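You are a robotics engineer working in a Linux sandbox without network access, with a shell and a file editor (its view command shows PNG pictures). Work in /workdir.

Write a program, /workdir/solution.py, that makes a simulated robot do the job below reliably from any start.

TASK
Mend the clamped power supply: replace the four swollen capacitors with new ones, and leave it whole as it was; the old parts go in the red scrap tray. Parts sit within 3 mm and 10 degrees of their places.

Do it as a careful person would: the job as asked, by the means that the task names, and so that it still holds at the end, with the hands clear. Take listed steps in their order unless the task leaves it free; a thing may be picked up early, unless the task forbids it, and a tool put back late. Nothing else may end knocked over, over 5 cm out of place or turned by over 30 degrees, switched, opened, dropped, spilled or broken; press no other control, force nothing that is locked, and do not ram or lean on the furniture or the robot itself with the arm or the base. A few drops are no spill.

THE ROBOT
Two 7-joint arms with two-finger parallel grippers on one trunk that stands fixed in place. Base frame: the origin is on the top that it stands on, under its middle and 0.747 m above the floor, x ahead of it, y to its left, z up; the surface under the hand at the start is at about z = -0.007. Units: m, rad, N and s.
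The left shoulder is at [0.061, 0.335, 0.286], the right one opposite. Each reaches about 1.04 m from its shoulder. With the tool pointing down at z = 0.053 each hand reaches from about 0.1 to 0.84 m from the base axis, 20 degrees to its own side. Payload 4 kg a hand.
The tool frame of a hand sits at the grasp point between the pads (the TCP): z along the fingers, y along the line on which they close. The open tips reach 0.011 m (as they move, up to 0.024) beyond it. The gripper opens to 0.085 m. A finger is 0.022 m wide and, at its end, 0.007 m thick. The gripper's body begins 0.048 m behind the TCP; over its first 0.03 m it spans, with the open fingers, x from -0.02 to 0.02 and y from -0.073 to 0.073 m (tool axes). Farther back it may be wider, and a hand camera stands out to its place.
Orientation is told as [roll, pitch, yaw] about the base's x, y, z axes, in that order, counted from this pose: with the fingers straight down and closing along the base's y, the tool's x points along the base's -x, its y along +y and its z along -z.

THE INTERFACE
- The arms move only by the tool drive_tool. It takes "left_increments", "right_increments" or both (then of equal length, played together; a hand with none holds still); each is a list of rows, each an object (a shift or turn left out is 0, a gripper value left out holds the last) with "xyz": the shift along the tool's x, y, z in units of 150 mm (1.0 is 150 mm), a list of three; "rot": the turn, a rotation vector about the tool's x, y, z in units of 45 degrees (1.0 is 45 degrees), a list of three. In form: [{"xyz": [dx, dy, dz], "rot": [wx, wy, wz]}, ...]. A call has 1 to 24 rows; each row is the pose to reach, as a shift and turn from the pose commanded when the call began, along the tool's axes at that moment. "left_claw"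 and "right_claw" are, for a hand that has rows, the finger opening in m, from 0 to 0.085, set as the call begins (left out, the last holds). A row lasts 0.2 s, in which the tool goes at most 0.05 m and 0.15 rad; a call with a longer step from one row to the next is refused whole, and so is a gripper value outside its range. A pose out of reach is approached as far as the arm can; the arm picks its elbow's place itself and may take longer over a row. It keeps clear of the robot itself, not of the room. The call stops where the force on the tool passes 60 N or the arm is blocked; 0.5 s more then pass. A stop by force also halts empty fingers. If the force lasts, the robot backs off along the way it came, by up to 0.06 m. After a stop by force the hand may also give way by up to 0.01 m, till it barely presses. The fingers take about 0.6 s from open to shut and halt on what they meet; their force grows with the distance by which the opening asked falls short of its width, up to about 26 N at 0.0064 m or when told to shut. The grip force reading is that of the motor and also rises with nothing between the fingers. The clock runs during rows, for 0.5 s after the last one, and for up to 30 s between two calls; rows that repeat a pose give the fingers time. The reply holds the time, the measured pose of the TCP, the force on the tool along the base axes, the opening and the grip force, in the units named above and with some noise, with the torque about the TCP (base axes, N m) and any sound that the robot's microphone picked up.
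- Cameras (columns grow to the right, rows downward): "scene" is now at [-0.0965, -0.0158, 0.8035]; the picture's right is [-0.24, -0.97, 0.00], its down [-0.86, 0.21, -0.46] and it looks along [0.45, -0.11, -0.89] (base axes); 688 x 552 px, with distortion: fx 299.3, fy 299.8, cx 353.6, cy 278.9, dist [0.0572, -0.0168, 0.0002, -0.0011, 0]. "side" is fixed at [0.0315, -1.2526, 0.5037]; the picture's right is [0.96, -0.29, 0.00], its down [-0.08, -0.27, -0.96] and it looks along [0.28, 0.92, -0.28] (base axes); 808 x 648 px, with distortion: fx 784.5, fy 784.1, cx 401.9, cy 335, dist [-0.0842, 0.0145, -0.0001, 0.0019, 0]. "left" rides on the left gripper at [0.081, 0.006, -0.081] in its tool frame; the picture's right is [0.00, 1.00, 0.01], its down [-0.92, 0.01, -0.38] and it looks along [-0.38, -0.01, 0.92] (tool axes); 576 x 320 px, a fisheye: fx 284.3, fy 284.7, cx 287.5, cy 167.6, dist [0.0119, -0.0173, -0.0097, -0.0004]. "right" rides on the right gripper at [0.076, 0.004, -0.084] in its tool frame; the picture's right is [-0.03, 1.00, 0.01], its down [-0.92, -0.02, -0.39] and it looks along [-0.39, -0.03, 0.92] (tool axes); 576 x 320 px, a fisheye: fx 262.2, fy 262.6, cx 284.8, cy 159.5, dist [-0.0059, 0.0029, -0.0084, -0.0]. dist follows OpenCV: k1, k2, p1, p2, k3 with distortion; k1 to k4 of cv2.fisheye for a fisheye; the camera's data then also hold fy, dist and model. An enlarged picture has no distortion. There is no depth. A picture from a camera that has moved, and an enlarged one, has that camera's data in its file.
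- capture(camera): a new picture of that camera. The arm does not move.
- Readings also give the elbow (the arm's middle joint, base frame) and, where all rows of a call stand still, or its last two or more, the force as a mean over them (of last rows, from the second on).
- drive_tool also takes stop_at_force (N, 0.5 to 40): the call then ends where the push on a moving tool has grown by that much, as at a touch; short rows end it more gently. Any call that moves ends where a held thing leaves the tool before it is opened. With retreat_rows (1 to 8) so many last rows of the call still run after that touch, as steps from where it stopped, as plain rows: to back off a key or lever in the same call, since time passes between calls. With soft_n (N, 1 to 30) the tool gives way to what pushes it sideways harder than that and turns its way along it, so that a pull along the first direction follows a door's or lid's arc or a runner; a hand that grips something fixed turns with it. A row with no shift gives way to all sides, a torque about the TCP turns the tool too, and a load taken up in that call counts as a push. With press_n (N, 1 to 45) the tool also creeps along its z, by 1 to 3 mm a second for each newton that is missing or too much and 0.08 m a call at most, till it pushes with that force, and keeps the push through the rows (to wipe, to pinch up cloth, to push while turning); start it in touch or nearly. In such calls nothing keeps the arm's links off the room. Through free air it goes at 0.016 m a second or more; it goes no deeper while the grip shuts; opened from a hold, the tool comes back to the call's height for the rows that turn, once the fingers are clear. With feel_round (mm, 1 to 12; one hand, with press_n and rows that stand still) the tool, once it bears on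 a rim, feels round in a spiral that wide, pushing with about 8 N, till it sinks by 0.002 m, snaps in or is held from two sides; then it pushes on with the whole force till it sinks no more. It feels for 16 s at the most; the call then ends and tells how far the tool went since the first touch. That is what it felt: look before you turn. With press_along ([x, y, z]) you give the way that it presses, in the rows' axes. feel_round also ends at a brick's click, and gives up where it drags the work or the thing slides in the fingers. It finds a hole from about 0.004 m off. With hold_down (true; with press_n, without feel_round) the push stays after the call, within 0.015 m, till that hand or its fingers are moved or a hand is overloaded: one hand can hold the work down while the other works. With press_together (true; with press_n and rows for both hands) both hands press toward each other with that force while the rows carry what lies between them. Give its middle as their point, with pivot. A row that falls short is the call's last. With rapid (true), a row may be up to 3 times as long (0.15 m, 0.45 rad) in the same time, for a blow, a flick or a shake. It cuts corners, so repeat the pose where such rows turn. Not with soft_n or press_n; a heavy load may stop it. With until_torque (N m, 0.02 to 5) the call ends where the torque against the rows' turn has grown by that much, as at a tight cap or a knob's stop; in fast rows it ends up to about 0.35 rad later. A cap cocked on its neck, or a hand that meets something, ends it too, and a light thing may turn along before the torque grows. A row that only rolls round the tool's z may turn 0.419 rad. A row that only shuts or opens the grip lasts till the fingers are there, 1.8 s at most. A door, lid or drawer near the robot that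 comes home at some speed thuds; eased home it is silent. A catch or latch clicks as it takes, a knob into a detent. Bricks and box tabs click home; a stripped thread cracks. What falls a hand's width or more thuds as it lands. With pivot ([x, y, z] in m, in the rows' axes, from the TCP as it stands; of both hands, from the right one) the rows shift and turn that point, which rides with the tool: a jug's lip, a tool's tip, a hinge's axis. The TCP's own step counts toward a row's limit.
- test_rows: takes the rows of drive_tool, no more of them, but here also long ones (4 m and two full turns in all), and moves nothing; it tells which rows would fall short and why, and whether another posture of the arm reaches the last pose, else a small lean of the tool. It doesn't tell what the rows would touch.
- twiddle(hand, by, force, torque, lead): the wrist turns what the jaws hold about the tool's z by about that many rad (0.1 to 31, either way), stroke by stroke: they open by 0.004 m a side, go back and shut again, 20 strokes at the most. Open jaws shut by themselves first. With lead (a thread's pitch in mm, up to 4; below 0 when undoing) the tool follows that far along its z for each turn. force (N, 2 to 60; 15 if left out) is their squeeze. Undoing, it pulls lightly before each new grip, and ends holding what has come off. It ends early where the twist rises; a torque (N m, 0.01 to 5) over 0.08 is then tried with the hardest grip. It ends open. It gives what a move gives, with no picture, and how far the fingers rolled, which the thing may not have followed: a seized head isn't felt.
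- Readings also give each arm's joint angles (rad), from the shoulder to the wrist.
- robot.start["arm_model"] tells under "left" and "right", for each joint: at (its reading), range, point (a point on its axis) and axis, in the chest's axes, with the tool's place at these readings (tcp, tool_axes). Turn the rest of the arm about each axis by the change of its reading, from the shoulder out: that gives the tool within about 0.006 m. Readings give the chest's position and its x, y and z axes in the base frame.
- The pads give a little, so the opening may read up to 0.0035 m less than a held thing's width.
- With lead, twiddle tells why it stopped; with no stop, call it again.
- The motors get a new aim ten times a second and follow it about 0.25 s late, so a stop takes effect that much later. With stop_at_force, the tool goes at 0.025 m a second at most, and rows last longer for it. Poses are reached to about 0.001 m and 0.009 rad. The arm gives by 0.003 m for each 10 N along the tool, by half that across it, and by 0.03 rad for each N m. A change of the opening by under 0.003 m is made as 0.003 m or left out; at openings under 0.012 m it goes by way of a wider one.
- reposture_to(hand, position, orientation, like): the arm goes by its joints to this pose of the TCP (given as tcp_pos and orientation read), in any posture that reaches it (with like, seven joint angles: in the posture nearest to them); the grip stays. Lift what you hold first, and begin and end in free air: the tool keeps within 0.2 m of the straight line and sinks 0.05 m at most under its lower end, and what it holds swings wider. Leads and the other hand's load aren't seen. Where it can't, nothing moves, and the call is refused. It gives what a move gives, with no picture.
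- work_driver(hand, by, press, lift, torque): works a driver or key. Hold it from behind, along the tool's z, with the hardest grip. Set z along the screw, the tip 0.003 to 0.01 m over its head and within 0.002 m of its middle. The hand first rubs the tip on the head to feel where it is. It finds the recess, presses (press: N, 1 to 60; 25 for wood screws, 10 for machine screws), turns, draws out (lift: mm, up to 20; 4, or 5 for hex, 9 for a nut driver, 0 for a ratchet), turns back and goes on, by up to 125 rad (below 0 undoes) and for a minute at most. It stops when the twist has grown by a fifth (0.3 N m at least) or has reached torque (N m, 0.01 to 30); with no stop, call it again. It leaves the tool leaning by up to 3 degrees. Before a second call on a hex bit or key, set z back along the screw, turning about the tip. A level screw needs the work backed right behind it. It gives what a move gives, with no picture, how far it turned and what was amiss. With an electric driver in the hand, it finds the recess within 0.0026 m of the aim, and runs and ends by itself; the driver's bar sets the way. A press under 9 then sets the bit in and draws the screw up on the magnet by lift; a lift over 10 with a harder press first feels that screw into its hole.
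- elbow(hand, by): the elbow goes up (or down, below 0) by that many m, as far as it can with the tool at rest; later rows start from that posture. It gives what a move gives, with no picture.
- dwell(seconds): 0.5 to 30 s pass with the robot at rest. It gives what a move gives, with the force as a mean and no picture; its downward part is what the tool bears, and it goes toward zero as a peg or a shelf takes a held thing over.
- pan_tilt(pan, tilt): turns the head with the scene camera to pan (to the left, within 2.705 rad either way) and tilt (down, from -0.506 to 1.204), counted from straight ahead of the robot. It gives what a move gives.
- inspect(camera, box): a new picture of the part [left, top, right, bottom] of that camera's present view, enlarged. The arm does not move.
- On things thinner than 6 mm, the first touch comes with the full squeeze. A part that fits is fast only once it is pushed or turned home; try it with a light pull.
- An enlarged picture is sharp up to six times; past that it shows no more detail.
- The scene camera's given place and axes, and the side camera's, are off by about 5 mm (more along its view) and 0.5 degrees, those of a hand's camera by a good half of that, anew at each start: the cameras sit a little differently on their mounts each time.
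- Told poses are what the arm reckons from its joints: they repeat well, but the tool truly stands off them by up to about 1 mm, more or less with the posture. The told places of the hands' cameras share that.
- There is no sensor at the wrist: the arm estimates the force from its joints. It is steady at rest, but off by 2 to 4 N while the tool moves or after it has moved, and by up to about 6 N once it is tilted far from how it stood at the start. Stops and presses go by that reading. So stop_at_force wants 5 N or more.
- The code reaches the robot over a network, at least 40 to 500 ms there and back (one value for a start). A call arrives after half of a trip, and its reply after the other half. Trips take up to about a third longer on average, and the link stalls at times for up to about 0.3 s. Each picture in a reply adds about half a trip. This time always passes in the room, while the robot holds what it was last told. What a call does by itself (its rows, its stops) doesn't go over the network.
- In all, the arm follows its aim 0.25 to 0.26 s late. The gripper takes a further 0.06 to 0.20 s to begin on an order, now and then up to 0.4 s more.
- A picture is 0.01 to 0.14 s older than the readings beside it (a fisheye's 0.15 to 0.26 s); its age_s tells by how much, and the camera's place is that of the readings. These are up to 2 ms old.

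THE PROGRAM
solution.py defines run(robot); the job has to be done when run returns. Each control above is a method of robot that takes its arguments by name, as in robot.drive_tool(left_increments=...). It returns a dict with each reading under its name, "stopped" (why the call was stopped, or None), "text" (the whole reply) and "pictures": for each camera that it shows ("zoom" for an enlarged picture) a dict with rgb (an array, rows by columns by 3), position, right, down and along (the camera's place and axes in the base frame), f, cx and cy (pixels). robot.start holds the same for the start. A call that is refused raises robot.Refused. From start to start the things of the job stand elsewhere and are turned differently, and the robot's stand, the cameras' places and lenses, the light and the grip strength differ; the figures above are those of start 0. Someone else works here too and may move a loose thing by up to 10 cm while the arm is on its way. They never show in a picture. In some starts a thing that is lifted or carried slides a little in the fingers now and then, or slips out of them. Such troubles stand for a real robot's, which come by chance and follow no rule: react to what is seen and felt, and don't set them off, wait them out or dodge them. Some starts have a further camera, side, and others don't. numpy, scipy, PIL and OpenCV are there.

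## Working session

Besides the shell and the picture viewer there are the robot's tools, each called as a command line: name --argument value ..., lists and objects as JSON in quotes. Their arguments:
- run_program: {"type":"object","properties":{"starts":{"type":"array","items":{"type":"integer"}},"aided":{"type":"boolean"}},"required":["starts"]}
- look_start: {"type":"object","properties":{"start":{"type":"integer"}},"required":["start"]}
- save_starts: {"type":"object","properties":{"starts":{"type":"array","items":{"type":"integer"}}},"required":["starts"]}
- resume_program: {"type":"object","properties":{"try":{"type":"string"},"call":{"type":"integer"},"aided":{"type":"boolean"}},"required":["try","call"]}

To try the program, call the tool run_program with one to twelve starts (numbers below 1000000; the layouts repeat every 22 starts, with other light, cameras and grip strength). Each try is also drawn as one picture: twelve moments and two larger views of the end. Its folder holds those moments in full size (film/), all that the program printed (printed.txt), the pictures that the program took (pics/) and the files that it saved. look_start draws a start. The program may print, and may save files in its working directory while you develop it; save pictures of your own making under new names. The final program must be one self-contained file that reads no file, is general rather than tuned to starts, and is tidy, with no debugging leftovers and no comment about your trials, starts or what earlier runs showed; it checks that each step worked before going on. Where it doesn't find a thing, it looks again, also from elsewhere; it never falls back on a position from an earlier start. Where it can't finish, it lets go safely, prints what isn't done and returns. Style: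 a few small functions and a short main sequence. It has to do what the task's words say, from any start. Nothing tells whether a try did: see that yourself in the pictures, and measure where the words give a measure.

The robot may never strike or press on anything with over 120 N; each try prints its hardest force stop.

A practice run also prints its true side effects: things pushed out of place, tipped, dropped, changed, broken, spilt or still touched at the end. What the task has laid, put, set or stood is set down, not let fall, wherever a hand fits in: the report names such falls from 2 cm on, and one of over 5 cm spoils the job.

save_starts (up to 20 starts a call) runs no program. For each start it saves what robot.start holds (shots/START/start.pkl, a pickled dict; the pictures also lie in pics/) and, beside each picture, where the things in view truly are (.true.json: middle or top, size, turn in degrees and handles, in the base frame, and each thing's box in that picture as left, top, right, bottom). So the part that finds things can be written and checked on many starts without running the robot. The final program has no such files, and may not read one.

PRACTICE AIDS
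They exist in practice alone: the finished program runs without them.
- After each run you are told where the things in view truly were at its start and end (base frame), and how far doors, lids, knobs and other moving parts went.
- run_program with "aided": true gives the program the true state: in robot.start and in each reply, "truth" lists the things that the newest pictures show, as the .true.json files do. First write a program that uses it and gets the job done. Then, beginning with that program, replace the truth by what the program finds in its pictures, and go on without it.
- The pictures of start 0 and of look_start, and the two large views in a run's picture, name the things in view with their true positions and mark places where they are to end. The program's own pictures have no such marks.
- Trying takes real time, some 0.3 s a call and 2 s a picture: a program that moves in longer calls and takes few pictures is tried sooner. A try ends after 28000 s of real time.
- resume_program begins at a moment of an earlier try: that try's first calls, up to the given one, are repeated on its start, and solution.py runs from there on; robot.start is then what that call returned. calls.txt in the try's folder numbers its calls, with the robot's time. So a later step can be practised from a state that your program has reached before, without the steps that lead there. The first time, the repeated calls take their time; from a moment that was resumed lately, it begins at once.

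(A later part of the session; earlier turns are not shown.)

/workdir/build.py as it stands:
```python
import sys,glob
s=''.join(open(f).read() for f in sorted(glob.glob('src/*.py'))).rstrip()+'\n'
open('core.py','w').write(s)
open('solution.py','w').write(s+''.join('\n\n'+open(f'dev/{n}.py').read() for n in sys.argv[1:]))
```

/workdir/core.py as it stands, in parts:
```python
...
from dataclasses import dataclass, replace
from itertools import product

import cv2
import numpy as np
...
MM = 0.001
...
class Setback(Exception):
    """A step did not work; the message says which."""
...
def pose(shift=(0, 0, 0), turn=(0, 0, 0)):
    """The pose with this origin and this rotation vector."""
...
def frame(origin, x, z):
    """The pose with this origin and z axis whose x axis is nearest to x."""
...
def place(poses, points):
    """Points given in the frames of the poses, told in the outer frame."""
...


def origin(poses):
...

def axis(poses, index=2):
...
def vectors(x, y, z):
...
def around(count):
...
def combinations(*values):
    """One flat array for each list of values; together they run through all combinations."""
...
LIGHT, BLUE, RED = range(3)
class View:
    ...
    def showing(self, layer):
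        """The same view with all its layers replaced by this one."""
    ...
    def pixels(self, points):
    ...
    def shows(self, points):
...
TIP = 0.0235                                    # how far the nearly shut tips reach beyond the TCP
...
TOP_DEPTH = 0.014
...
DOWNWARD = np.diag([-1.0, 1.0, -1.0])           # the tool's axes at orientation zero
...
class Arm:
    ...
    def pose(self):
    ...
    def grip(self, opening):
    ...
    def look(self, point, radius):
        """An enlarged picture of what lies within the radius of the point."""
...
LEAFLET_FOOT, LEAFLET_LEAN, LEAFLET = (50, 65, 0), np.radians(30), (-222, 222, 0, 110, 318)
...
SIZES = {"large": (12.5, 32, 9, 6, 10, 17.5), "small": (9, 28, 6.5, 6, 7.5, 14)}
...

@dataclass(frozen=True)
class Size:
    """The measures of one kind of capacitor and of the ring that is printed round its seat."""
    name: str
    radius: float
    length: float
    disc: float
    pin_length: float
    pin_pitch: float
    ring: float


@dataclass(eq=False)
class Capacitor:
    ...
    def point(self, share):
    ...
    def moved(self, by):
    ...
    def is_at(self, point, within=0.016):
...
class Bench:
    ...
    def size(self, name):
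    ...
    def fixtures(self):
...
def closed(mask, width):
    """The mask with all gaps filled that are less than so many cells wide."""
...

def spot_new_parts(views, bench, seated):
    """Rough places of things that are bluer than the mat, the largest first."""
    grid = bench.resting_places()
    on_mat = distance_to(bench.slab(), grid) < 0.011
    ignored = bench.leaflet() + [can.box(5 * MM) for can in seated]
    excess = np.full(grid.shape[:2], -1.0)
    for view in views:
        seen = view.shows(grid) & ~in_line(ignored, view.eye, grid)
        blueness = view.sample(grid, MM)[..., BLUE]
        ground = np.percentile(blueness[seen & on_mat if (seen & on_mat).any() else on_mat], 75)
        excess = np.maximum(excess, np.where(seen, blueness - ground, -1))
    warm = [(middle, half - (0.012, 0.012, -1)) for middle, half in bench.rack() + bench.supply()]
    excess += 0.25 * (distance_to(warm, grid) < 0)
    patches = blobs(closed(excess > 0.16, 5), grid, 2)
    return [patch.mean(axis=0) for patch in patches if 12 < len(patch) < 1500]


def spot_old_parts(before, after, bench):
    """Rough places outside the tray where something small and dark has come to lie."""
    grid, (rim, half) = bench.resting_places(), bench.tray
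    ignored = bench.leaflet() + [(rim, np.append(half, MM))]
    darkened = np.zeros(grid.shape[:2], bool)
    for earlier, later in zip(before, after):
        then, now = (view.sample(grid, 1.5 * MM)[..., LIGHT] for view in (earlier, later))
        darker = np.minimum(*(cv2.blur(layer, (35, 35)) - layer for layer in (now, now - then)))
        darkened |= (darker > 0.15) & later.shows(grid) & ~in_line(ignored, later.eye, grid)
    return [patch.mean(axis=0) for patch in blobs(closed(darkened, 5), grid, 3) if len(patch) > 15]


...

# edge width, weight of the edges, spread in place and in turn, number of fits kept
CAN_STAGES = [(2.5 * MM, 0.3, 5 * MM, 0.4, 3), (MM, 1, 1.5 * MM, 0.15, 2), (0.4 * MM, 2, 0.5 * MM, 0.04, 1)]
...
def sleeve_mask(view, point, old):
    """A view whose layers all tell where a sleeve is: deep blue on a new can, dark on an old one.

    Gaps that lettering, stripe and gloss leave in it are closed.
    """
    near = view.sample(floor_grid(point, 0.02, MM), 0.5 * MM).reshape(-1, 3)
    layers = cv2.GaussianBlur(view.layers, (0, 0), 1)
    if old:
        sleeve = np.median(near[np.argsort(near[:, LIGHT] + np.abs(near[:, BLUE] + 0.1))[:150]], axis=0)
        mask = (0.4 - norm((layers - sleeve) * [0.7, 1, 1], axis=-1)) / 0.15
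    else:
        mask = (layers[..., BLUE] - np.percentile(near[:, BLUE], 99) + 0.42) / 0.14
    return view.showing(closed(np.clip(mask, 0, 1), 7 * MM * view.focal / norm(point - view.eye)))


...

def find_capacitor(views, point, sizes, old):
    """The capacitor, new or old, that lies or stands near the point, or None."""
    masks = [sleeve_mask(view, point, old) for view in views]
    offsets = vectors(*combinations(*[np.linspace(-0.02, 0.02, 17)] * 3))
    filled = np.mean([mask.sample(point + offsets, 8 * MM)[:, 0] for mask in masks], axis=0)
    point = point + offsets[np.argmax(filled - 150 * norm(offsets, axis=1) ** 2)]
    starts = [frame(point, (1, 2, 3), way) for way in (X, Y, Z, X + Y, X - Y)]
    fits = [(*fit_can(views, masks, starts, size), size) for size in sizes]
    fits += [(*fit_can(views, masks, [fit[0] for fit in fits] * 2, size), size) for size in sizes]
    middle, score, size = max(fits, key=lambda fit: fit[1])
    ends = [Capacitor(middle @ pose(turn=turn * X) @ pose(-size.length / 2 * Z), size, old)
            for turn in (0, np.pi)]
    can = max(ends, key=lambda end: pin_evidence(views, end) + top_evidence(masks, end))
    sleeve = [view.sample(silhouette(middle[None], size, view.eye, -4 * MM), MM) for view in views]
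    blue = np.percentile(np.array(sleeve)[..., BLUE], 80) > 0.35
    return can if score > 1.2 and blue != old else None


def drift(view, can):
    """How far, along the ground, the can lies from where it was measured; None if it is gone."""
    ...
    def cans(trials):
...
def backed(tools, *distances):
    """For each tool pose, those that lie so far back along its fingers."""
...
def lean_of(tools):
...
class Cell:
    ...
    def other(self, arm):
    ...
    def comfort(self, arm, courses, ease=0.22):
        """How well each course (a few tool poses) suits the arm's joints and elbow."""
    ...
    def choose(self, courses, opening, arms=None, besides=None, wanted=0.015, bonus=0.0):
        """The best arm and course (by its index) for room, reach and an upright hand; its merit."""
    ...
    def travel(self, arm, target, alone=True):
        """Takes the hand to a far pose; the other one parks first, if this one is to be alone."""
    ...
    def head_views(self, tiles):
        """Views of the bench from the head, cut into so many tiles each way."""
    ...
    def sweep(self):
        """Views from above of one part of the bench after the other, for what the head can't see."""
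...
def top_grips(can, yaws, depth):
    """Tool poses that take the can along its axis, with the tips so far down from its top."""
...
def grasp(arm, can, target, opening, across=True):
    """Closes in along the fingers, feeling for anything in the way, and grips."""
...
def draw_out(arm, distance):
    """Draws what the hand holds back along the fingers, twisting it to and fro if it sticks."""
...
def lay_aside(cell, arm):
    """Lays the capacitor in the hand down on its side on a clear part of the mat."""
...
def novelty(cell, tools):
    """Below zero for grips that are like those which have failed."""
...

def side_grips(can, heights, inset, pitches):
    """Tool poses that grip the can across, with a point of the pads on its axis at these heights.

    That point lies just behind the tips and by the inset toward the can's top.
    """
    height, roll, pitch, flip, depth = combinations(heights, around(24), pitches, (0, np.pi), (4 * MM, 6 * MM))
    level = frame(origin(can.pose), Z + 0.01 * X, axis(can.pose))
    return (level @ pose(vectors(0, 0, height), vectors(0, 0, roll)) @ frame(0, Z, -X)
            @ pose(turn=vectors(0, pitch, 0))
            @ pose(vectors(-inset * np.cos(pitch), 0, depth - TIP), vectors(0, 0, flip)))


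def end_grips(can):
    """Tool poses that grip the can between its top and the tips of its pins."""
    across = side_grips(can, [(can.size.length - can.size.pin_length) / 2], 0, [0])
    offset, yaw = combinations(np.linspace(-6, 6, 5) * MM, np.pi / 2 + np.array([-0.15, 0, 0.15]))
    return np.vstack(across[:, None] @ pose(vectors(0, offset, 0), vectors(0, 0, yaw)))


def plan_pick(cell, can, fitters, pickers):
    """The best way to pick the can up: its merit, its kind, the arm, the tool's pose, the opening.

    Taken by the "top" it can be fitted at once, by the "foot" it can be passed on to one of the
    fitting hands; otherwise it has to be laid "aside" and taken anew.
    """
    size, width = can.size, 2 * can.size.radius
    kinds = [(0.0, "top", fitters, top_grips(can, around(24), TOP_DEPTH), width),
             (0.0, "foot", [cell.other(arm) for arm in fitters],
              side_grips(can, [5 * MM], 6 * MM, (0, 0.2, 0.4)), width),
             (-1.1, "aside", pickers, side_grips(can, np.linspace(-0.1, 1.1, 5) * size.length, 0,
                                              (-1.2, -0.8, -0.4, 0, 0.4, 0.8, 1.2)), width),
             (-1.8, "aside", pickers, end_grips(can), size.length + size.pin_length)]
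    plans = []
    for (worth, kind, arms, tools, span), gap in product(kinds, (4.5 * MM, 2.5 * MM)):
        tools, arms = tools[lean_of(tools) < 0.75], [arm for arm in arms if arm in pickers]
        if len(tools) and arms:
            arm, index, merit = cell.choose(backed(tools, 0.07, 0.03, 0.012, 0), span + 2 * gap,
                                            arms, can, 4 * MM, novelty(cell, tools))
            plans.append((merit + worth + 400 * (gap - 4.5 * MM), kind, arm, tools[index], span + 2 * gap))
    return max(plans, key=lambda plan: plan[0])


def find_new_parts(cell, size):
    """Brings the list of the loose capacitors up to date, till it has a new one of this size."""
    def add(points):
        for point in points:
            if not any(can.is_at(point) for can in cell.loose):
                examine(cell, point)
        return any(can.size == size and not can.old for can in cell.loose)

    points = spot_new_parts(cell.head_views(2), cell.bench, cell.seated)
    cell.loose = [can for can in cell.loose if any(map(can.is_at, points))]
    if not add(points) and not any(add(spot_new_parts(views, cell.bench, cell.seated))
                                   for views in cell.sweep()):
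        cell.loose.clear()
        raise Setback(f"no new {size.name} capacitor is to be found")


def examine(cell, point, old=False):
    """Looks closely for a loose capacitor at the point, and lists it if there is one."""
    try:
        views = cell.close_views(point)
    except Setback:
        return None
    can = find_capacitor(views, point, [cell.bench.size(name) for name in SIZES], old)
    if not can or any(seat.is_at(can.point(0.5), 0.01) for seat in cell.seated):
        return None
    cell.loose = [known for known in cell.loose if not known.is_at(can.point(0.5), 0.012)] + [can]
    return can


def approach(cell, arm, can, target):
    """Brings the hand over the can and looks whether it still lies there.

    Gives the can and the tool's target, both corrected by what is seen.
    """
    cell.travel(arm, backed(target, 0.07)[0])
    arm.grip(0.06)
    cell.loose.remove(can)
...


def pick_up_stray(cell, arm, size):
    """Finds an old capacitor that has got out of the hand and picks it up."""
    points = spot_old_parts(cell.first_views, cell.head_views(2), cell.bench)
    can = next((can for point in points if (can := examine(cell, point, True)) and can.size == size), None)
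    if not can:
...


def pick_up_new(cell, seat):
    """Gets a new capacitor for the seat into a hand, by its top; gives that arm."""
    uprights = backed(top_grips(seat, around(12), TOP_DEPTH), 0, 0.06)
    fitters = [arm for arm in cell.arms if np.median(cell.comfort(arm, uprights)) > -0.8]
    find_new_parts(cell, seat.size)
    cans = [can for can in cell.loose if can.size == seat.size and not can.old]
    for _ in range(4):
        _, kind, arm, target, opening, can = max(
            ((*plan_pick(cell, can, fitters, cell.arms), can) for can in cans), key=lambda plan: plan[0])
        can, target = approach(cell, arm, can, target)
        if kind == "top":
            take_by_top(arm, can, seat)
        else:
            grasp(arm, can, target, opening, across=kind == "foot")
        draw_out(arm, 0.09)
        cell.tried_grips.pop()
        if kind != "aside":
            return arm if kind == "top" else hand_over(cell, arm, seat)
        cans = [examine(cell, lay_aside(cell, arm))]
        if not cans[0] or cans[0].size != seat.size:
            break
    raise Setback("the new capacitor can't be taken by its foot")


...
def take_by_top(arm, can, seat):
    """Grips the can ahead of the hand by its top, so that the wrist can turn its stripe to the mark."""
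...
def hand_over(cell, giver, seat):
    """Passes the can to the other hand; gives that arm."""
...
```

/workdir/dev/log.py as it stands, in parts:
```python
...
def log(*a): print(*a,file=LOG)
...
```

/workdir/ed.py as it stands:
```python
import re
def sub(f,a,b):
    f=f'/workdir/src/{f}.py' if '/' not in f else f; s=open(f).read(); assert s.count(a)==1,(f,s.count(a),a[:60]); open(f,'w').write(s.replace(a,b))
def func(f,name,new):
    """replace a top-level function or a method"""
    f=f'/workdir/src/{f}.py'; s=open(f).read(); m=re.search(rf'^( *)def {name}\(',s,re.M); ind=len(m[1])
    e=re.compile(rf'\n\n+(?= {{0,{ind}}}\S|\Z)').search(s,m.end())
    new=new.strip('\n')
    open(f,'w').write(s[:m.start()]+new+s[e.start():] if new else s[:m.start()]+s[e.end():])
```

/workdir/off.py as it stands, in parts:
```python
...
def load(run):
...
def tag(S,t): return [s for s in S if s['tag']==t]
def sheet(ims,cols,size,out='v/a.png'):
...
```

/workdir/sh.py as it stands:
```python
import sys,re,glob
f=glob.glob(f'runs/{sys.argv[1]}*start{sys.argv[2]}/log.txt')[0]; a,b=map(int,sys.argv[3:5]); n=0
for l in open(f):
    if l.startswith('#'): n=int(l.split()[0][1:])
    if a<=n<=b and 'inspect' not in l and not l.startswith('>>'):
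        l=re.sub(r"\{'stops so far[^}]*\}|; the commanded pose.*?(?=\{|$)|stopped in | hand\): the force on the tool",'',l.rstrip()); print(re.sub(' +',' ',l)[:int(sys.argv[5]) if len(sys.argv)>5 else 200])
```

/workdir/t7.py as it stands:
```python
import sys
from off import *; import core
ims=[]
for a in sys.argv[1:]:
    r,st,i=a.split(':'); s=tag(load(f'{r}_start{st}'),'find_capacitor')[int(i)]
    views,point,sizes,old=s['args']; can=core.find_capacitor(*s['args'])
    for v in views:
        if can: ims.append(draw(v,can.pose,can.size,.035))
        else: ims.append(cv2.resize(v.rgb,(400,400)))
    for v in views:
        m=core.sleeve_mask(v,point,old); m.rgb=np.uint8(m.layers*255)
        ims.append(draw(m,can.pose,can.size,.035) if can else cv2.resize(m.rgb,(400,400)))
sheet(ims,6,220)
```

```bash
cd /workdir && python - <<'E'
from ed import *
sub('d_parts','''        sleeve = np.median(near[np.argsort(near[:, LIGHT] + np.abs(near[:, BLUE] + 0.1))[:150]], axis=0)
        mask = (0.4 - norm((layers - sleeve) * [0.7, 1, 1], axis=-1)) / 0.15
''','''        darkest = np.percentile(near[:, LIGHT] + 9 * (near @ BROWN < 0.25), 4)
        mask = np.minimum(layers @ BROWN - 0.12, darkest + 0.55 - layers[..., LIGHT])
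''')
sub('d_parts','''        mask = (layers[..., BLUE] - np.percentile(near[:, BLUE], 99) + 0.42) / 0.14
    return view.showing(closed(np.clip(mask, 0, 1), 7 * MM * view.focal / norm(point - view.eye)))''','''        mask = layers[..., BLUE] - np.percentile(near[:, BLUE], 99) + 0.42
    gap = 7 * MM * view.focal / norm(point - view.eye)
    return view.showing(closed(np.clip(mask / 0.14, 0, 1), gap))''')
sub('d_parts','deep blue on a new can, dark on an old one','deep blue on a new can, brown on an old one')
sub('d_parts','# edge width,','BROWN = (0, -1, 1)\n# edge width,')
sub('f_work','def examine(cell, point, old=False):','def examine(cell, point, sizes, old=False):')
sub('f_work','point, [cell.bench.size(name) for name in SIZES], old)','point, sizes, old)')
sub('f_work','                examine(cell, point)\n','                examine(cell, point, [cell.bench.size(name) for name in SIZES])\n')
sub('f_work','''next((can for point in points if (can := examine(cell, point, True)) and can.size == size), None)''','''next(filter(None, (examine(cell, point, [size], old=True) for point in points)), None)''')
sub('f_work','''lay_aside(cell, arm))]
        if not cans[0] or cans[0].size != seat.size:
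            break
''','''lay_aside(cell, arm), [seat.size])]
        if not cans[0]:
            raise Setback("the new capacitor has rolled away")
''')
E
python build.py log mech; python t7.py 024:44:0 024:48:0 024:51:0 024:54:1 024:55:0 024:58:0;  python sh.py 024 54 105 114 | cut -c1-200; python sh.py 024 48 119 124 | cut -c1-200;python sh.py 024 51 119 124 | cut -c1-200
```

```text
<< find_capacitor <small [ 353.6 -147.5 43.2] z[ 8 -99 9] x[61 12 78]>
<< plan_pick (-1.745, aside, left, [ 355.9 -175.1 65.2] z[ 0 -9 -100] x[ 8 -99 9], 0.026)
#106 242 repos l [ 355.8 -168.7 135.1] [ 1 5 94] F [-0.5 -1.2 1.1] w 84.8 q3 -0.03
#107 244 drive l [ 355.7 -168.8 135.1] [ 1 5 94] F [-0.5 -1.4 1.2] w 60.2 q3 -0.03 {'left_claw': 0.06}
<< drift [0.2 0.3 0. ]
#109 247 drive l [ 356.3 -172.2 93.2] [ 1 5 94] F [-1.2 -3. 0.1] w 25.9 q3 -0.03 {'left_claw': 0.0263}
#110 249 drive l [ 356.6 -174.8 65.1] [ 1 5 94] F [ 0. -1.9 0.8] w 25.9 q3 -0.03 {'stop_at_force': 8}
#111 251 drive l [ 356.7 -174.8 65.1] [ 1 5 94] F [-0.1 -1.7 0.8] w 17.3 q3 -0.03 {'left_claw': 0.0}
#112 253 drive l [ 356.1 -173.6 77.3] [ 1 5 94] F [-1.3 -1.6 -2.3] w 17.3 q3 -0.04
#113 254 drive l [ 356. -168.3 136. ] [ 1 5 94] F [ 0.8 -2.5 -1.7] w 0.0 q3 -0.04 row 5 (left hand): the held thing left the tool
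SETBACK the left hand doesn't hold the capacitor
#114 256 drive l [ 355.6 -164.1 175.6] [ 1 5 94] F [ 1. -2.7 0.5] w 0.0 q3 -0.05
<< find_capacitor <small [355.8 -83.3 37.6] z[ 90 -42 12] x[17 58 80]>
<< plan_pick (-8.713, foot, left, [352.8 -81.8 56.9] z[ 10 -5 -99] x[ 90 -42 12], 0.027)
#120 284 repos l [346.3 -77.5 126.5] [ 1 6 155] F [-0.7 -0.2 -0.4] w 85.3 q3 0.01
#121 286 drive l [345.3 -78.1 126.1] [ 0 7 155] F [-1.9 -0.3 -0.9] w 60.5 q3 0.02 {'left_claw': 0.06}
<< drift [-0.1 0.1 0. ]
#123 288 drive l [350. -80.2 84.3] [ 0 7 155] F [ 1.6 1.3 -0.4] w 27.2 q3 0.02 {'left_claw': 0.0268}
#124 291 drive l [352.9 -81.8 60.8] [ 0 7 155] F [-0.3 0.3 -0.3] w 27.2 q3 0.02 {'stop_at_force': 8} row 7 (left changed by as much as was asked
SETBACK something is in the fingers' way
<< find_capacitor <small [513.6 25.4 7.5] z[ 1 100 -4] x[53 3 85]>
<< plan_pick (-8.647, aside, left, [514. 37.1 26.5] z[ -1 -4 -100] x[ 99 -16 0], 0.042)
#120 244 repos l [514.4 40.1 96.2] [ 2 0 171] F [ 0. 1. -0.8] w 85.1 q3 0.02
#121 245 drive l [514.3 40.2 96.1] [ 2 0 171] F [-0.1 1.1 -0.9] w 60.3 q3 0.02 {'left_claw': 0.06}
<< drift [-3.1 -0.7 0. ]
#123 247 drive l [511.2 37.5 54.3] [ 2 0 171] F [ 0.4 -0.3 1.5] w 42.5 q3 0.01 {'left_claw': 0.0425}
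#124 249 drive l [510.7 37.5 48.8] [ 3 0 171] F [-0.4 1.9 1.6] w 42.5 q3 0.01 {'stop_at_force': 8} row 5 (left changed by as much as was asked
SETBACK something is in the fingers' way
```

View /workdir/v/a.png

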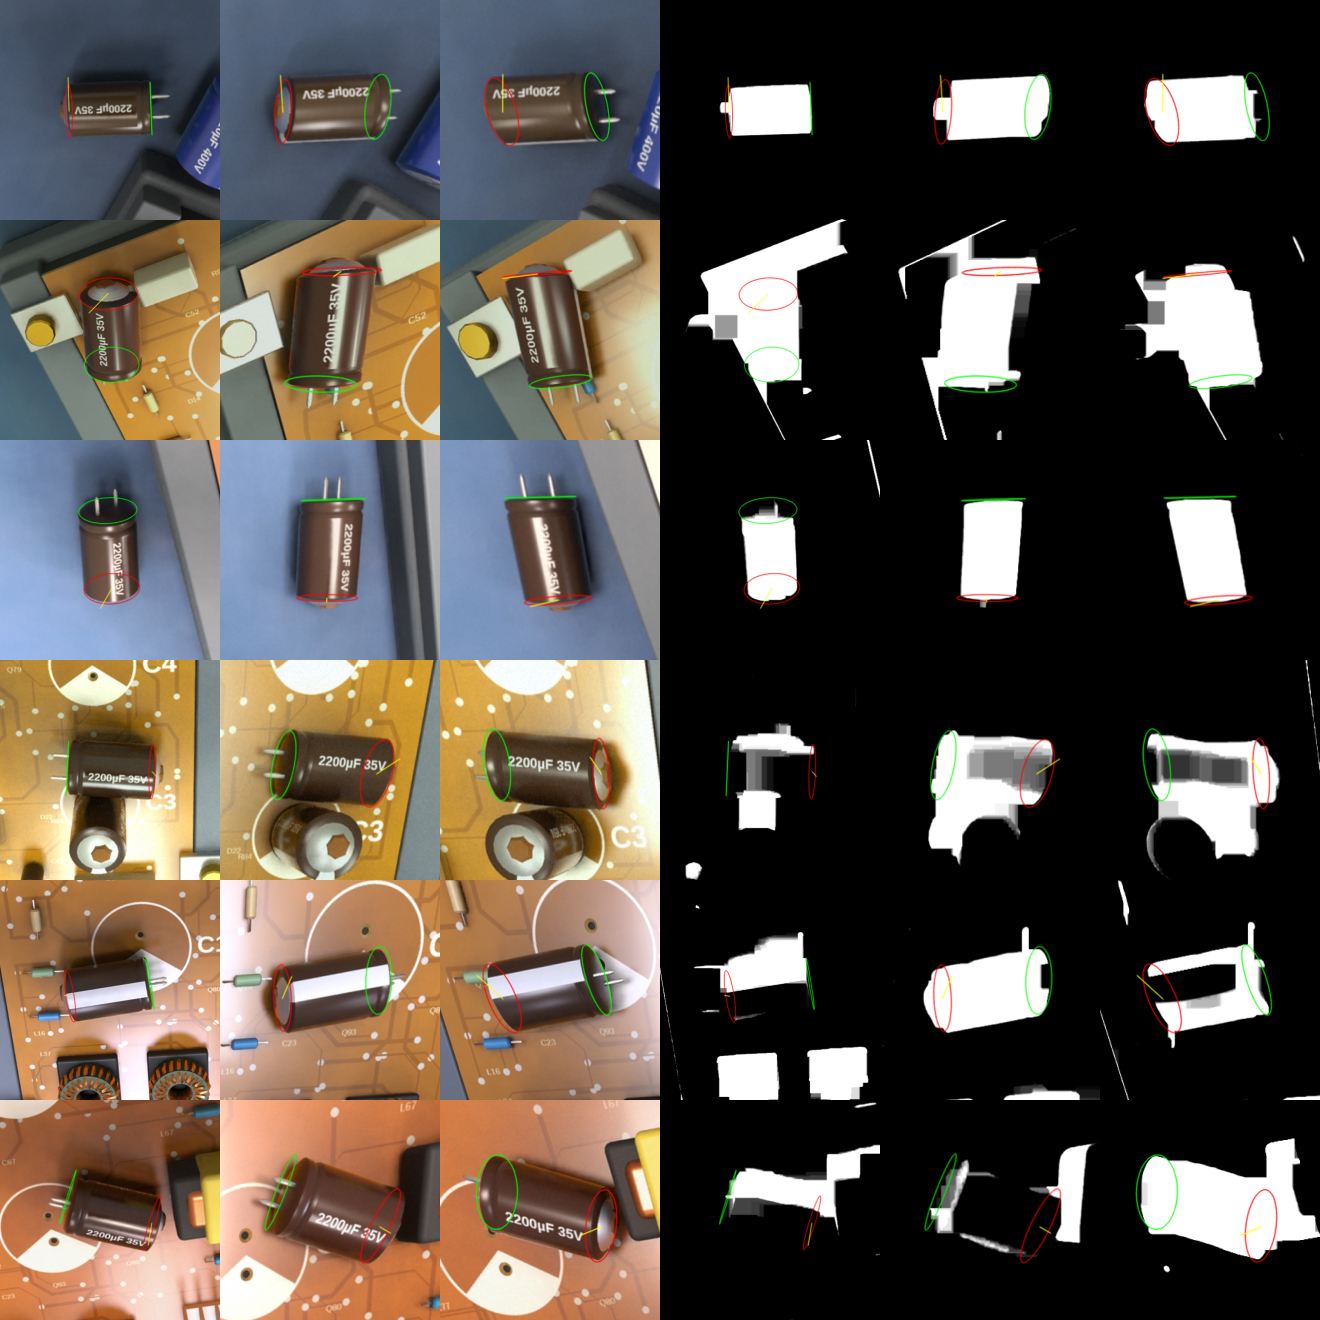

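```bash
cd /workdir && cat > tt.py <<'E'
import sys,re
from off import *; import core
from core import *
R=[]
for d in sorted(glob.glob('runs/019_*')+glob.glob('runs/02[124]_*')):
    S=load(d[5:]); L=open(d+'/log.txt').read().splitlines(); by={int(l.split()[0][1:]):l for l in L if l.startswith('#')}
    for s in tag(S,'drift'):
        n=s['args'][0].p['n']; c=s['args'][1]; l=by.get(n+3,'')
        if "claw': 0.0}" not in l or 'w 0.0' in l: continue
        p,o=[np.array(x.split(),float) for x in re.findall(r'\[([^\]]*)\]',l)[:2]]
        T=pose(p/1e3); T[:3,:3]=Rotation.from_euler('xyz',o,degrees=True).as_matrix()@DOWNWARD
        t=min([t for t in s['now'] if 'centre' in t],key=lambda t:norm(t['centre']-c.point(.5)))
        loc=place(inv(T),np.array(t['centre']))[0]; a=axis(c.pose)@T[:3,:3]
        lost=any('held thing left' in by.get(n+k,'') for k in range(4,10))
        R.append((round((TIP-loc[2])*1e3,1),round(loc[0]*1e3,1),(a*100).round(),c.size.name,d[5:],n,'LOST' if lost else ''))
R.sort(key=lambda r:r[0]); print(len(R),np.percentile([r[0] for r in R],(10,50,90)))
for i,r in enumerate(R):
    if i<8 or r[-1]: print(i,*r)
E
python tt.py; grep -n "held thing left" runs/019*/log.txt runs/02[124]*/log.txt | cut -c1-150
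```

```text
191 [1.9 3.8 5.7]
0 -9.9 -11.7 [ 69.   0. -72.] small 022_start23 257 
1 -8.6 -5.8 [-37.  -0.  93.] large 022_start41 209 
2 -5.2 -16.1 [ 88.   0. -48.] small 019_start23 249 
3 -4.9 4.2 [37. -0. 93.] small 021_start38 387 
4 -4.6 17.0 [-92.   0. -40.] small 022_start23 330 
5 -4.2 5.3 [36.  1. 93.] large 021_start38 198 
6 -3.8 -20.0 [ 92.  -0. -38.] large 022_start35 204 
7 -3.3 -12.1 [-87.  -0.  49.] small 019_start24 317 
10 -1.5 1.1 [  1.  -1. 100.] large 021_start28 173 LOST
93 3.8 14.9 [100.  -0.   0.] large 021_start28 151 LOST
99 3.8 -17.7 [100.  -1.  -0.] small 024_start54 108 LOST
runs/021_start28/log.txt:211:#156 289 drive r [126.2 131.3  91.6] [   0   -2 -110] F [ 0.6 -0.5  0. ] w 0.0 q3 -0.03  stopped in row 5 (right hand): t
runs/021_start28/log.txt:243:#179 331 repos r [157.3 234.9 322.2] [  -3   16 -113] F [  1.    2.6 -13.1] w 0.0 q3 -0.07  stopped (right hand): the hel
runs/021_start28/log.txt:244:SETBACK the right arm was stopped on its way (stopped (right hand): the held thing left the tool; the commanded pose is n
runs/024_start54/log.txt:156:#113 254 drive l [ 356.  -168.3  136. ] [ 1  5 94] F [ 0.8 -2.5 -1.7] w 0.0 q3 -0.04  stopped in row 5 (left hand): the h
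```

```bash
cd /workdir && python sh.py 024 61 426 502 | grep -A3 "plan_pick\|stop_at_force" | grep "plan_pick\|stop_at_force" | cut -c1-170; cat > tt.py <<'E'
from off import *; import core
from core import *
ims=[]
for run,i in (('024_start61',-1),('024_start48',0)):
  S=load(run); b=tag(S,'bench')[0]['bench']; s=tag(S,'find_capacitor')[i]
  for v in s['args'][0][:2]+[[s for s in tag(S,'fit_rectangle') if len(s['args'][0])==3][0]['args'][0][1]]:
    im=v.rgb.copy()
    for m,h in b.fixtures()[:17]:
        C=np.array([[-1,-1],[1,-1],[1,1],[-1,1]])*h[:2]; P=place(m,np.c_[C,np.full(4,h[2])])
        cv2.polylines(im,[np.clip(v.pixels(P),-9999,9999).astype(np.int32)],True,(0,255,0),1)
    ims.append(im)
sheet(ims,3,500)
E
python tt.py
```

```text
<< plan_pick (-8.694, aside, left, [ 327.7 -125.4 54.1] z[ 3 -4 -100] x[ 74 -67 5], 0.026)
#434 822 drive l [ 326.2 -124.2 81.6] [ 0 3 138] F [-1.8 0.3 2.2] w 26.7 q3 -0.02 {'stop_at_force': 8} row 3 (left changed by as much as was asked
<< plan_pick (-8.937, aside, right, [ 327.3 -125.5 54.1] z[ 5 -5 -100] x[-75 66 -7], 0.026)
#456 863 drive r [ 327.2 -122.1 82.1] [ 0 -4 -42] F [-0.6 2.2 1.1] w 26.7 q3 -0.02 {'stop_at_force': 8} row 3 (right changed by as much as was asked
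<< plan_pick (-9.727, aside, left, [ 334.6 -146.2 53.3] z[ 22 14 -97] x[63 73 25], 0.042)
#477 900 drive l [ 332.5 -147.7 64.1] [ 4 15 -131] F [-1.6 2.4 0.9] w 42.2 q3 0.05 {'stop_at_force': 8} row 7 (left changed by as much as was asked
<< plan_pick (-9.727, foot, right, [ 350.2 -145.6 56.5] z[ 6 -6 -100] x[-75 66 -8], 0.026)
#500 945 drive r [ 351.7 -144. 68.1] [ 0 -5 -41] F [-0.8 1.3 1. ] w 26.7 q3 -0.02 {'stop_at_force': 8} row 7 (right changed by as much as was asked
```

View /workdir/v/a.png

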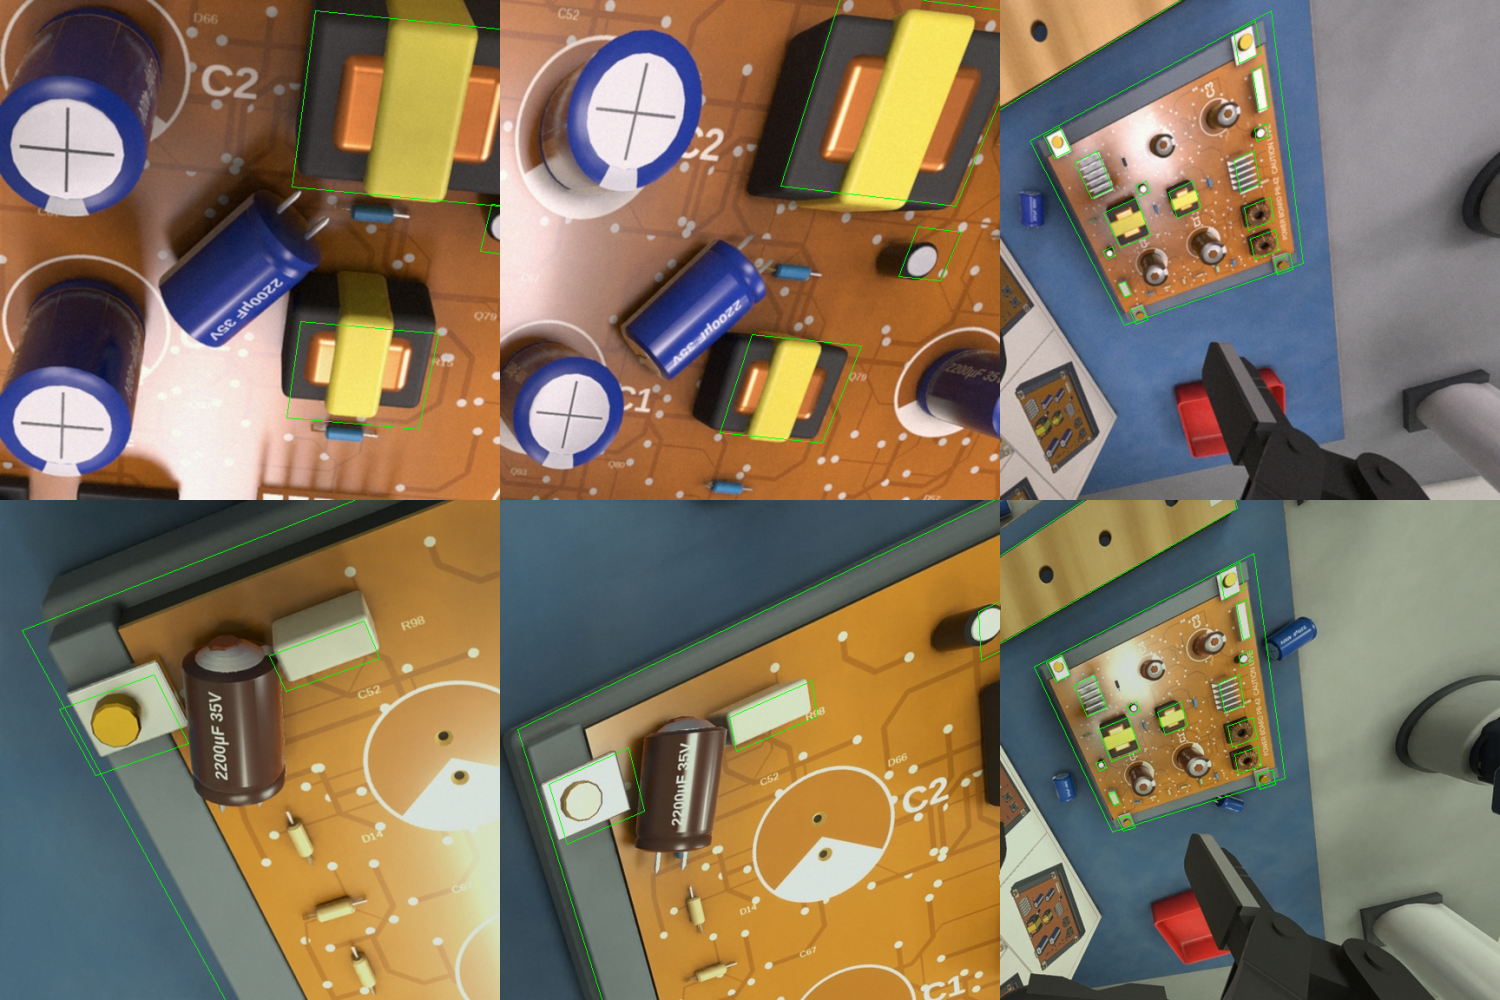

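```bash
cd /workdir && cat > tt.py <<'E'
from off import *; import core
from core import *
ims=[]
for d in sorted(glob.glob('runs/02[124]_*')):
    S=load(d[5:]); b=tag(S,'bench')[0]['bench']
    s=(tag(S,'spot_new_parts') or tag(S,'spot_old_parts'))
    if not s: continue
    foot = b.mat @ pose(np.multiply(LEAFLET_FOOT, b.scale * MM), -LEAFLET_LEAN * X)
    g=vectors(np.linspace(-80,222,340)[None,:],8,np.linspace(285,145,160)[:,None])*b.scale*MM; P=place(foot,g); im=np.zeros(g.shape,np.uint8)
    for v in s[0]['args'][0]:
        m=v.shows(P); im[m]=cv2.remap(v.rgb,v.pixels(P).astype(np.float32),None,2)[m]
    cv2.putText(im,d[-2:],(2,150),0,.6,(255,0,0),2); ims.append(im)
sheet(ims[:30],5,300)
E
python tt.py
```

```text
(no output)
```

View /workdir/v/a.png

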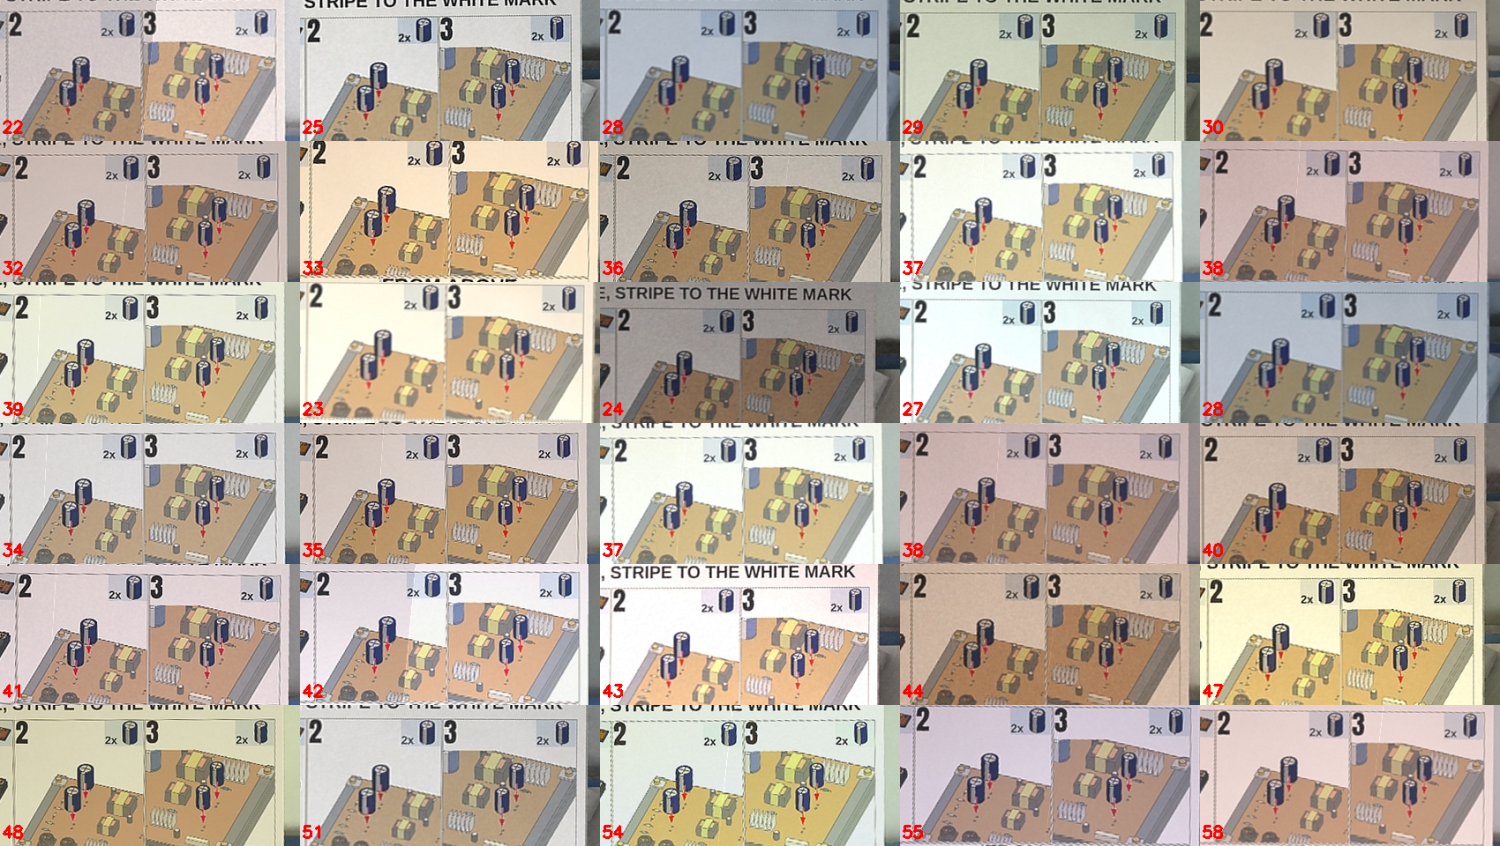

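```bash
cd /workdir
python - <<'E'
from ed import *
sub('d_parts','< 0.25), 4)','< 0.25), 10)')
sub('d_parts','darkest + 0.55 -','darkest + 0.5 -')
func('f_work','side_grips','''
def side_grips(can, heights, inset=0.0, pitches=(0,)):
    """Tool poses that grip the can across, with a point of the pads on its axis at these heights.

    That point lies just behind the tips, and off their middle by the inset toward the can's top.
    """
    height, roll, pitch, flip = combinations(heights, around(24), pitches, (0, np.pi))
    level = frame(origin(can.pose), Z + 0.01 * X, axis(can.pose))
    on_axis = level @ pose(vectors(0, 0, height), vectors(0, 0, roll)) @ frame(0, Z, -X)
    to_tool = vectors(-inset * np.cos(pitch), 0, 0.6 * can.size.radius - TIP)
    return on_axis @ pose(turn=vectors(0, pitch, 0)) @ pose(to_tool, vectors(0, 0, flip))
''')
sub('f_work','pin_length) / 2], 0, [0])','pin_length) / 2])')
func('f_work','plan_pick','''
def plan_pick(cell, can, fitters, pickers):
    """The best way for one of the picking arms to take the can up.

    Taken by the "top" it can be fitted at once, by the "foot" it can be passed on to one of the
    fitting hands; otherwise it has to be laid "aside" and taken anew.
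    """
    length, width = can.size.length, 2 * can.size.radius
    givers = [cell.other(arm) for arm in fitters]
    anywhere = side_grips(can, np.linspace(-0.1, 1.1, 5) * length, 0, np.linspace(-1.2, 1.2, 7))
    kinds = [("top", 0.3, fitters, top_grips(can, around(24), TOP_DEPTH), width),
             ("foot", 0.4, givers, side_grips(can, [5 * MM], 6 * MM, (0, 0.2, 0.4)), width),
             ("aside", -1.0, pickers, anywhere, width),
             ("aside", -1.7, pickers, end_grips(can), length + can.size.pin_length)]
    picks = []
    for (kind, worth, arms, tools, span), play in product(kinds, (9 * MM, 5 * MM)):
        tools, arms = tools[lean_of(tools) < 0.75], [arm for arm in arms if arm in pickers]
        if len(tools) and arms:
            off_middle = norm(place(tools, 0.017 * Z)[:, 0] - can.point(0.5), axis=1)
            bonus = worth + 200 * (play - 9 * MM) - 25 * off_middle + novelty(cell, tools)
            arm, index, merit = cell.choose(backed(tools, 0.07, 0.03, 0.012, 0), span + play,
                                            arms, can, 4 * MM, bonus)
            picks.append(Pick(merit, kind, arm, can, tools[index], span + play))
    return max(picks, key=attrgetter("merit"))
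''')
sub('f_work','def side_grips(','''@dataclass
class Pick:
    """A way to take a loose capacitor up."""
    merit: float
    kind: str
    arm: Arm
    can: Capacitor
    target: np.ndarray
    opening: float


def side_grips(''')
sub('a_base','from itertools import product\n','from itertools import product\nfrom operator import attrgetter, itemgetter\n')
func('f_work','approach','''
def pick_up(cell, pick, seat):
    """Brings the hand over the can, looks whether it still lies there, and lifts it."""
    arm = pick.arm
    cell.travel(arm, backed(pick.target, 0.07)[0])
    arm.grip(0.06)
    cell.loose.remove(pick.can)
    offset = drift(arm.look(pick.can.point(0.5), 0.04), pick.can)
    if offset is None:
        raise Setback("the capacitor no longer lies where it did")
    can = pick.can.moved(pose(offset))
    cell.tried_grips.append(pick.target)
    if pick.kind == "top" and not can.old:
        take_by_top(arm, can, seat)
    else:
        grasp(arm, can, pose(offset) @ pick.target, pick.opening, across=pick.kind != "aside")
    draw_out(arm, 0.09)
    cell.tried_grips.pop()
''')
func('f_work','pick_up_stray','''
def pick_up_stray(cell, arm, seat):
    """Finds the seat's old capacitor, which has got out of the hand, and picks it up."""
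    for point in spot_old_parts(cell.first_views, cell.head_views(2), cell.bench):
        if can := examine(cell, point, [seat.size], old=True):
            return pick_up(cell, plan_pick(cell, can, cell.arms, [arm]), seat)
    raise Setback("the old capacitor that got away is not to be found")
''')
func('f_work','pick_up_new','''
def pick_up_new(cell, seat):
    """Gets a new capacitor for the seat into a hand, by its top; gives that arm."""
    uprights = backed(top_grips(seat, around(12), TOP_DEPTH), 0, 0.06)
    fitters = [arm for arm in cell.arms if np.median(cell.comfort(arm, uprights)) > -0.8]
    cans = find_new_parts(cell, seat.size)
    for _ in range(4):
        picks = [plan_pick(cell, can, fitters or cell.arms, cell.arms) for can in cans]
        pick = max(picks, key=attrgetter("merit"))
        pick_up(cell, pick, seat)
        if pick.kind != "aside":
            return pick.arm if pick.kind == "top" else hand_over(cell, pick.arm, seat)
        cans = [examine(cell, lay_aside(cell, pick.arm), [seat.size])]
        if not cans[0]:
            raise Setback("the new capacitor is not where it was laid")
    raise Setback("the new capacitor can't be taken by its foot")
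''')
func('f_work','find_new_parts','''
def find_new_parts(cell, size):
    """The loose new capacitors of this size; the hands search where the head sees none."""
    def listed_with(points):
        for point in points:
            if not any(can.is_at(point) for can in cell.loose):
                examine(cell, point, [cell.bench.size(name) for name in SIZES])
        return [can for can in cell.loose if can.size == size and not can.old]

    spotted = spot_new_parts(cell.head_views(2), cell.bench, cell.seated)
    cell.loose = [can for can in cell.loose if any(map(can.is_at, spotted))]
    if cans := listed_with(spotted):
        return cans
    cell.loose.clear()
    for views in cell.sweep():
        if cans := listed_with(spot_new_parts(views, cell.bench, cell.seated)):
            return cans
    raise Setback(f"no new {size.name} capacitor is to be found")
''')
E
python build.py log mech; python lint.py; awk 'length>100{print FILENAME":"FNR": "$0}' src/*.py
```

```text
undefined set()
unused {'itemgetter'}
lines 1430 long 40
src/b_arm.py:16:     fingers += [(0, gap + 8, 10, 8), (0, gap + 10, -5, 11), (0, gap + 26, -30, 12), (0, 55, -62, 18)]
src/c_bench.py:187:         return np.mean([edge_contrast(view, inside, outside, width * 0.7, colour) for view in views],
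src/d_parts.py:5: CAN_STAGES = [(2.5 * MM, 0.3, 5 * MM, 0.4, 3), (MM, 1, 1.5 * MM, 0.15, 2), (0.4 * MM, 2, 0.5 * MM, 0.04, 1)]
src/d_parts.py:48:                                              (-2.5 * MM - width / 2, -width, width, width + 0.7 * MM))
src/d_parts.py:72:         scans = view.sample(pins + np.arange(-6, 7)[:, None, None, None] * 0.3 * MM * across, 0.2 * MM)
src/d_parts.py:81:     disc = place(can.pose, circle(around(16), np.tile([0.3, 0.6], 8) * can.size.radius, can.size.length))
src/d_parts.py:123:         tops = can.pose @ pose(trials[:, :3] + size.length * Z, vectors(trials[:, 3], trials[:, 4], 0))
src/d_parts.py:128:         rims = [place(poses, circle(angles, size.disc + way, size.length)) for way in (-width, width)]
src/d_parts.py:130:             outlines = [silhouette(poses @ pose(size.length / 2 * Z), size, view.eye, way, (0.3 * MM, 0.7 * MM))
src/d_parts.py:141:     line, *beside = (place(turned, vectors(np.linspace(0.2, 0.75, 10) * size.disc, side * 0.8 * MM, size.length))
src/d_parts.py:143:     cross = sum(edge_contrast(view, side, line, 0.3 * MM, X).mean(axis=1) for view in views for side in beside)
src/d_parts.py:144:     return Capacitor(turned[270 + np.roll(cross, 90).reshape(4, -1).sum(axis=0).argmax()], size), score
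src/d_parts.py:153:     paler = np.mean([edge_contrast(view, band, sleeve, 0.2 * MM, (0.4, -1, 0)).mean(axis=2).min(axis=0)
src/d_parts.py:166:     edges += [(circle(side * MARK, spoke), circle(side * (MARK + np.pi / 2)), 1) for side in (1, -1)]
src/d_parts.py:170:         white = place(poses, np.vstack([edge - min(width, most) * out for edge, out, most in edges]))
src/d_parts.py:171:         bare = place(poses, np.vstack([edge + (2 * width - min(width, most)) * out for edge, out, most in edges]))
src/e_cell.py:36:         tools = arm.tool_at(np.hstack(np.linspace(routes[:, :-1], routes[:, 1:], 50 // len(routes[0]))))
src/e_cell.py:41:             effort = origin(tools)[..., 2].max(axis=1) + 0.1 * norm(np.diff(routes, axis=1), axis=2).sum(axis=1)
src/e_cell.py:43:         shares = np.sort(RANDOM.uniform(-0.3, 1.3, (60, 2, 2)).clip(0, 1), axis=1).repeat([6, 1], axis=2)
src/e_cell.py:56:     """0 where all margins are as wide as wanted, -1 where the least is nil, far less beyond that."""
src/e_cell.py:86:         stretch = np.max([abs(norm(spots - arm.shoulder, axis=1) - 0.58) for arm in self.arms], axis=0)
src/e_cell.py:94:         return 1.3 * shortfall(arm.ease(courses) - 0.03, ease) + shortfall(elbow_room - needed, 0.03)
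src/e_cell.py:100:             self.comfort(arm, courses) - 0.08 * np.abs(arm.joints_for(courses[:, 0]) - arm.joints).max(axis=-1)
src/e_cell.py:108:                 self.travel(arm, arm.tool_at(np.append(PARKED[:6], np.clip(arm.joints[6], -0.3, 0.3))), False)
src/e_cell.py:130:         stations = pose(distance * (0.45 * X - Z) - vectors([0.015, 0.115, 0.115], [0, 0.07, -0.07], 0))
src/e_cell.py:143:         """Views from above of one part of the bench after the other, for what the head can't see."""
src/e_cell.py:155:     seen, _, contrast = fit_rectangle([arm.look(origin(told), 0.04)], told, np.multiply(PADS_SIZE, MM / 2),
src/e_cell.py:156:                                       None, (0.002, 0.002, 0.002, 0.003, 0), (1.5 * MM, 0.6 * MM, 0.25 * MM))
src/e_cell.py:180:         ((x1 - x0) / 2, (y1 - y0) / 2), (1, -1, 0), (0.006, 0.006, 0, 0.015, 0), (5 * MM, 2 * MM, MM))
src/e_cell.py:195:     seen, _, _ = fit_rectangle([overview], board, np.multiply(BOARD_SIZE, bench.scale * MM / 2), -2 * Y,
src/f_work.py:43:             arm.move(frame(origin(arm.pose), axis(start, 0), axis(start)) @ pose(-2 * MM * Z, twist * Z))
src/f_work.py:73:     return -1.5 * sum(np.exp(-(norm(place(tools - missed, marks), axis=-1).mean(axis=-1) / 0.008) ** 2)
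src/f_work.py:88:     """Brings a hand over the seated can; gives the arm and the tool's pose and opening to grip it."""
src/f_work.py:298:     gaps = norm(place(turned, theirs[:, :3])[..., None, :] - mine[:, :3], axis=-1) - mine[:, 3] - theirs[:, 3:]
src/f_work.py:302:     x, y, z, heading, share = combinations((0.32, 0.38, 0.44), (-0.05, 0.03, 0.11, 0.19), (0.07, 0.11, 0.17),
src/f_work.py:311:     for arm, courses in ((giver, backed(gives[:, None], 0.07, 0)), (taker, backed(gives[:, None] @ takes, 0.06, 0))):
src/f_work.py:312:         merit = merit + 3 * shortfall(clearance(boxes, courses, 0.045), 0.03) + cell.comfort(arm, courses, 0.4)
src/f_work.py:331:     """Grips the can ahead of the hand by its top, so that the wrist can turn its stripe to the mark."""
src/f_work.py:395:             arm.move(arm.aim, rest=6, press_n=force, press_along=(-arm.aim[2, :3]).tolist(), **options)
src/f_work.py:473:         for (task, step), seat in product((("scrapping a swollen", remove_old), ("fitting a new", fit_new)),
```

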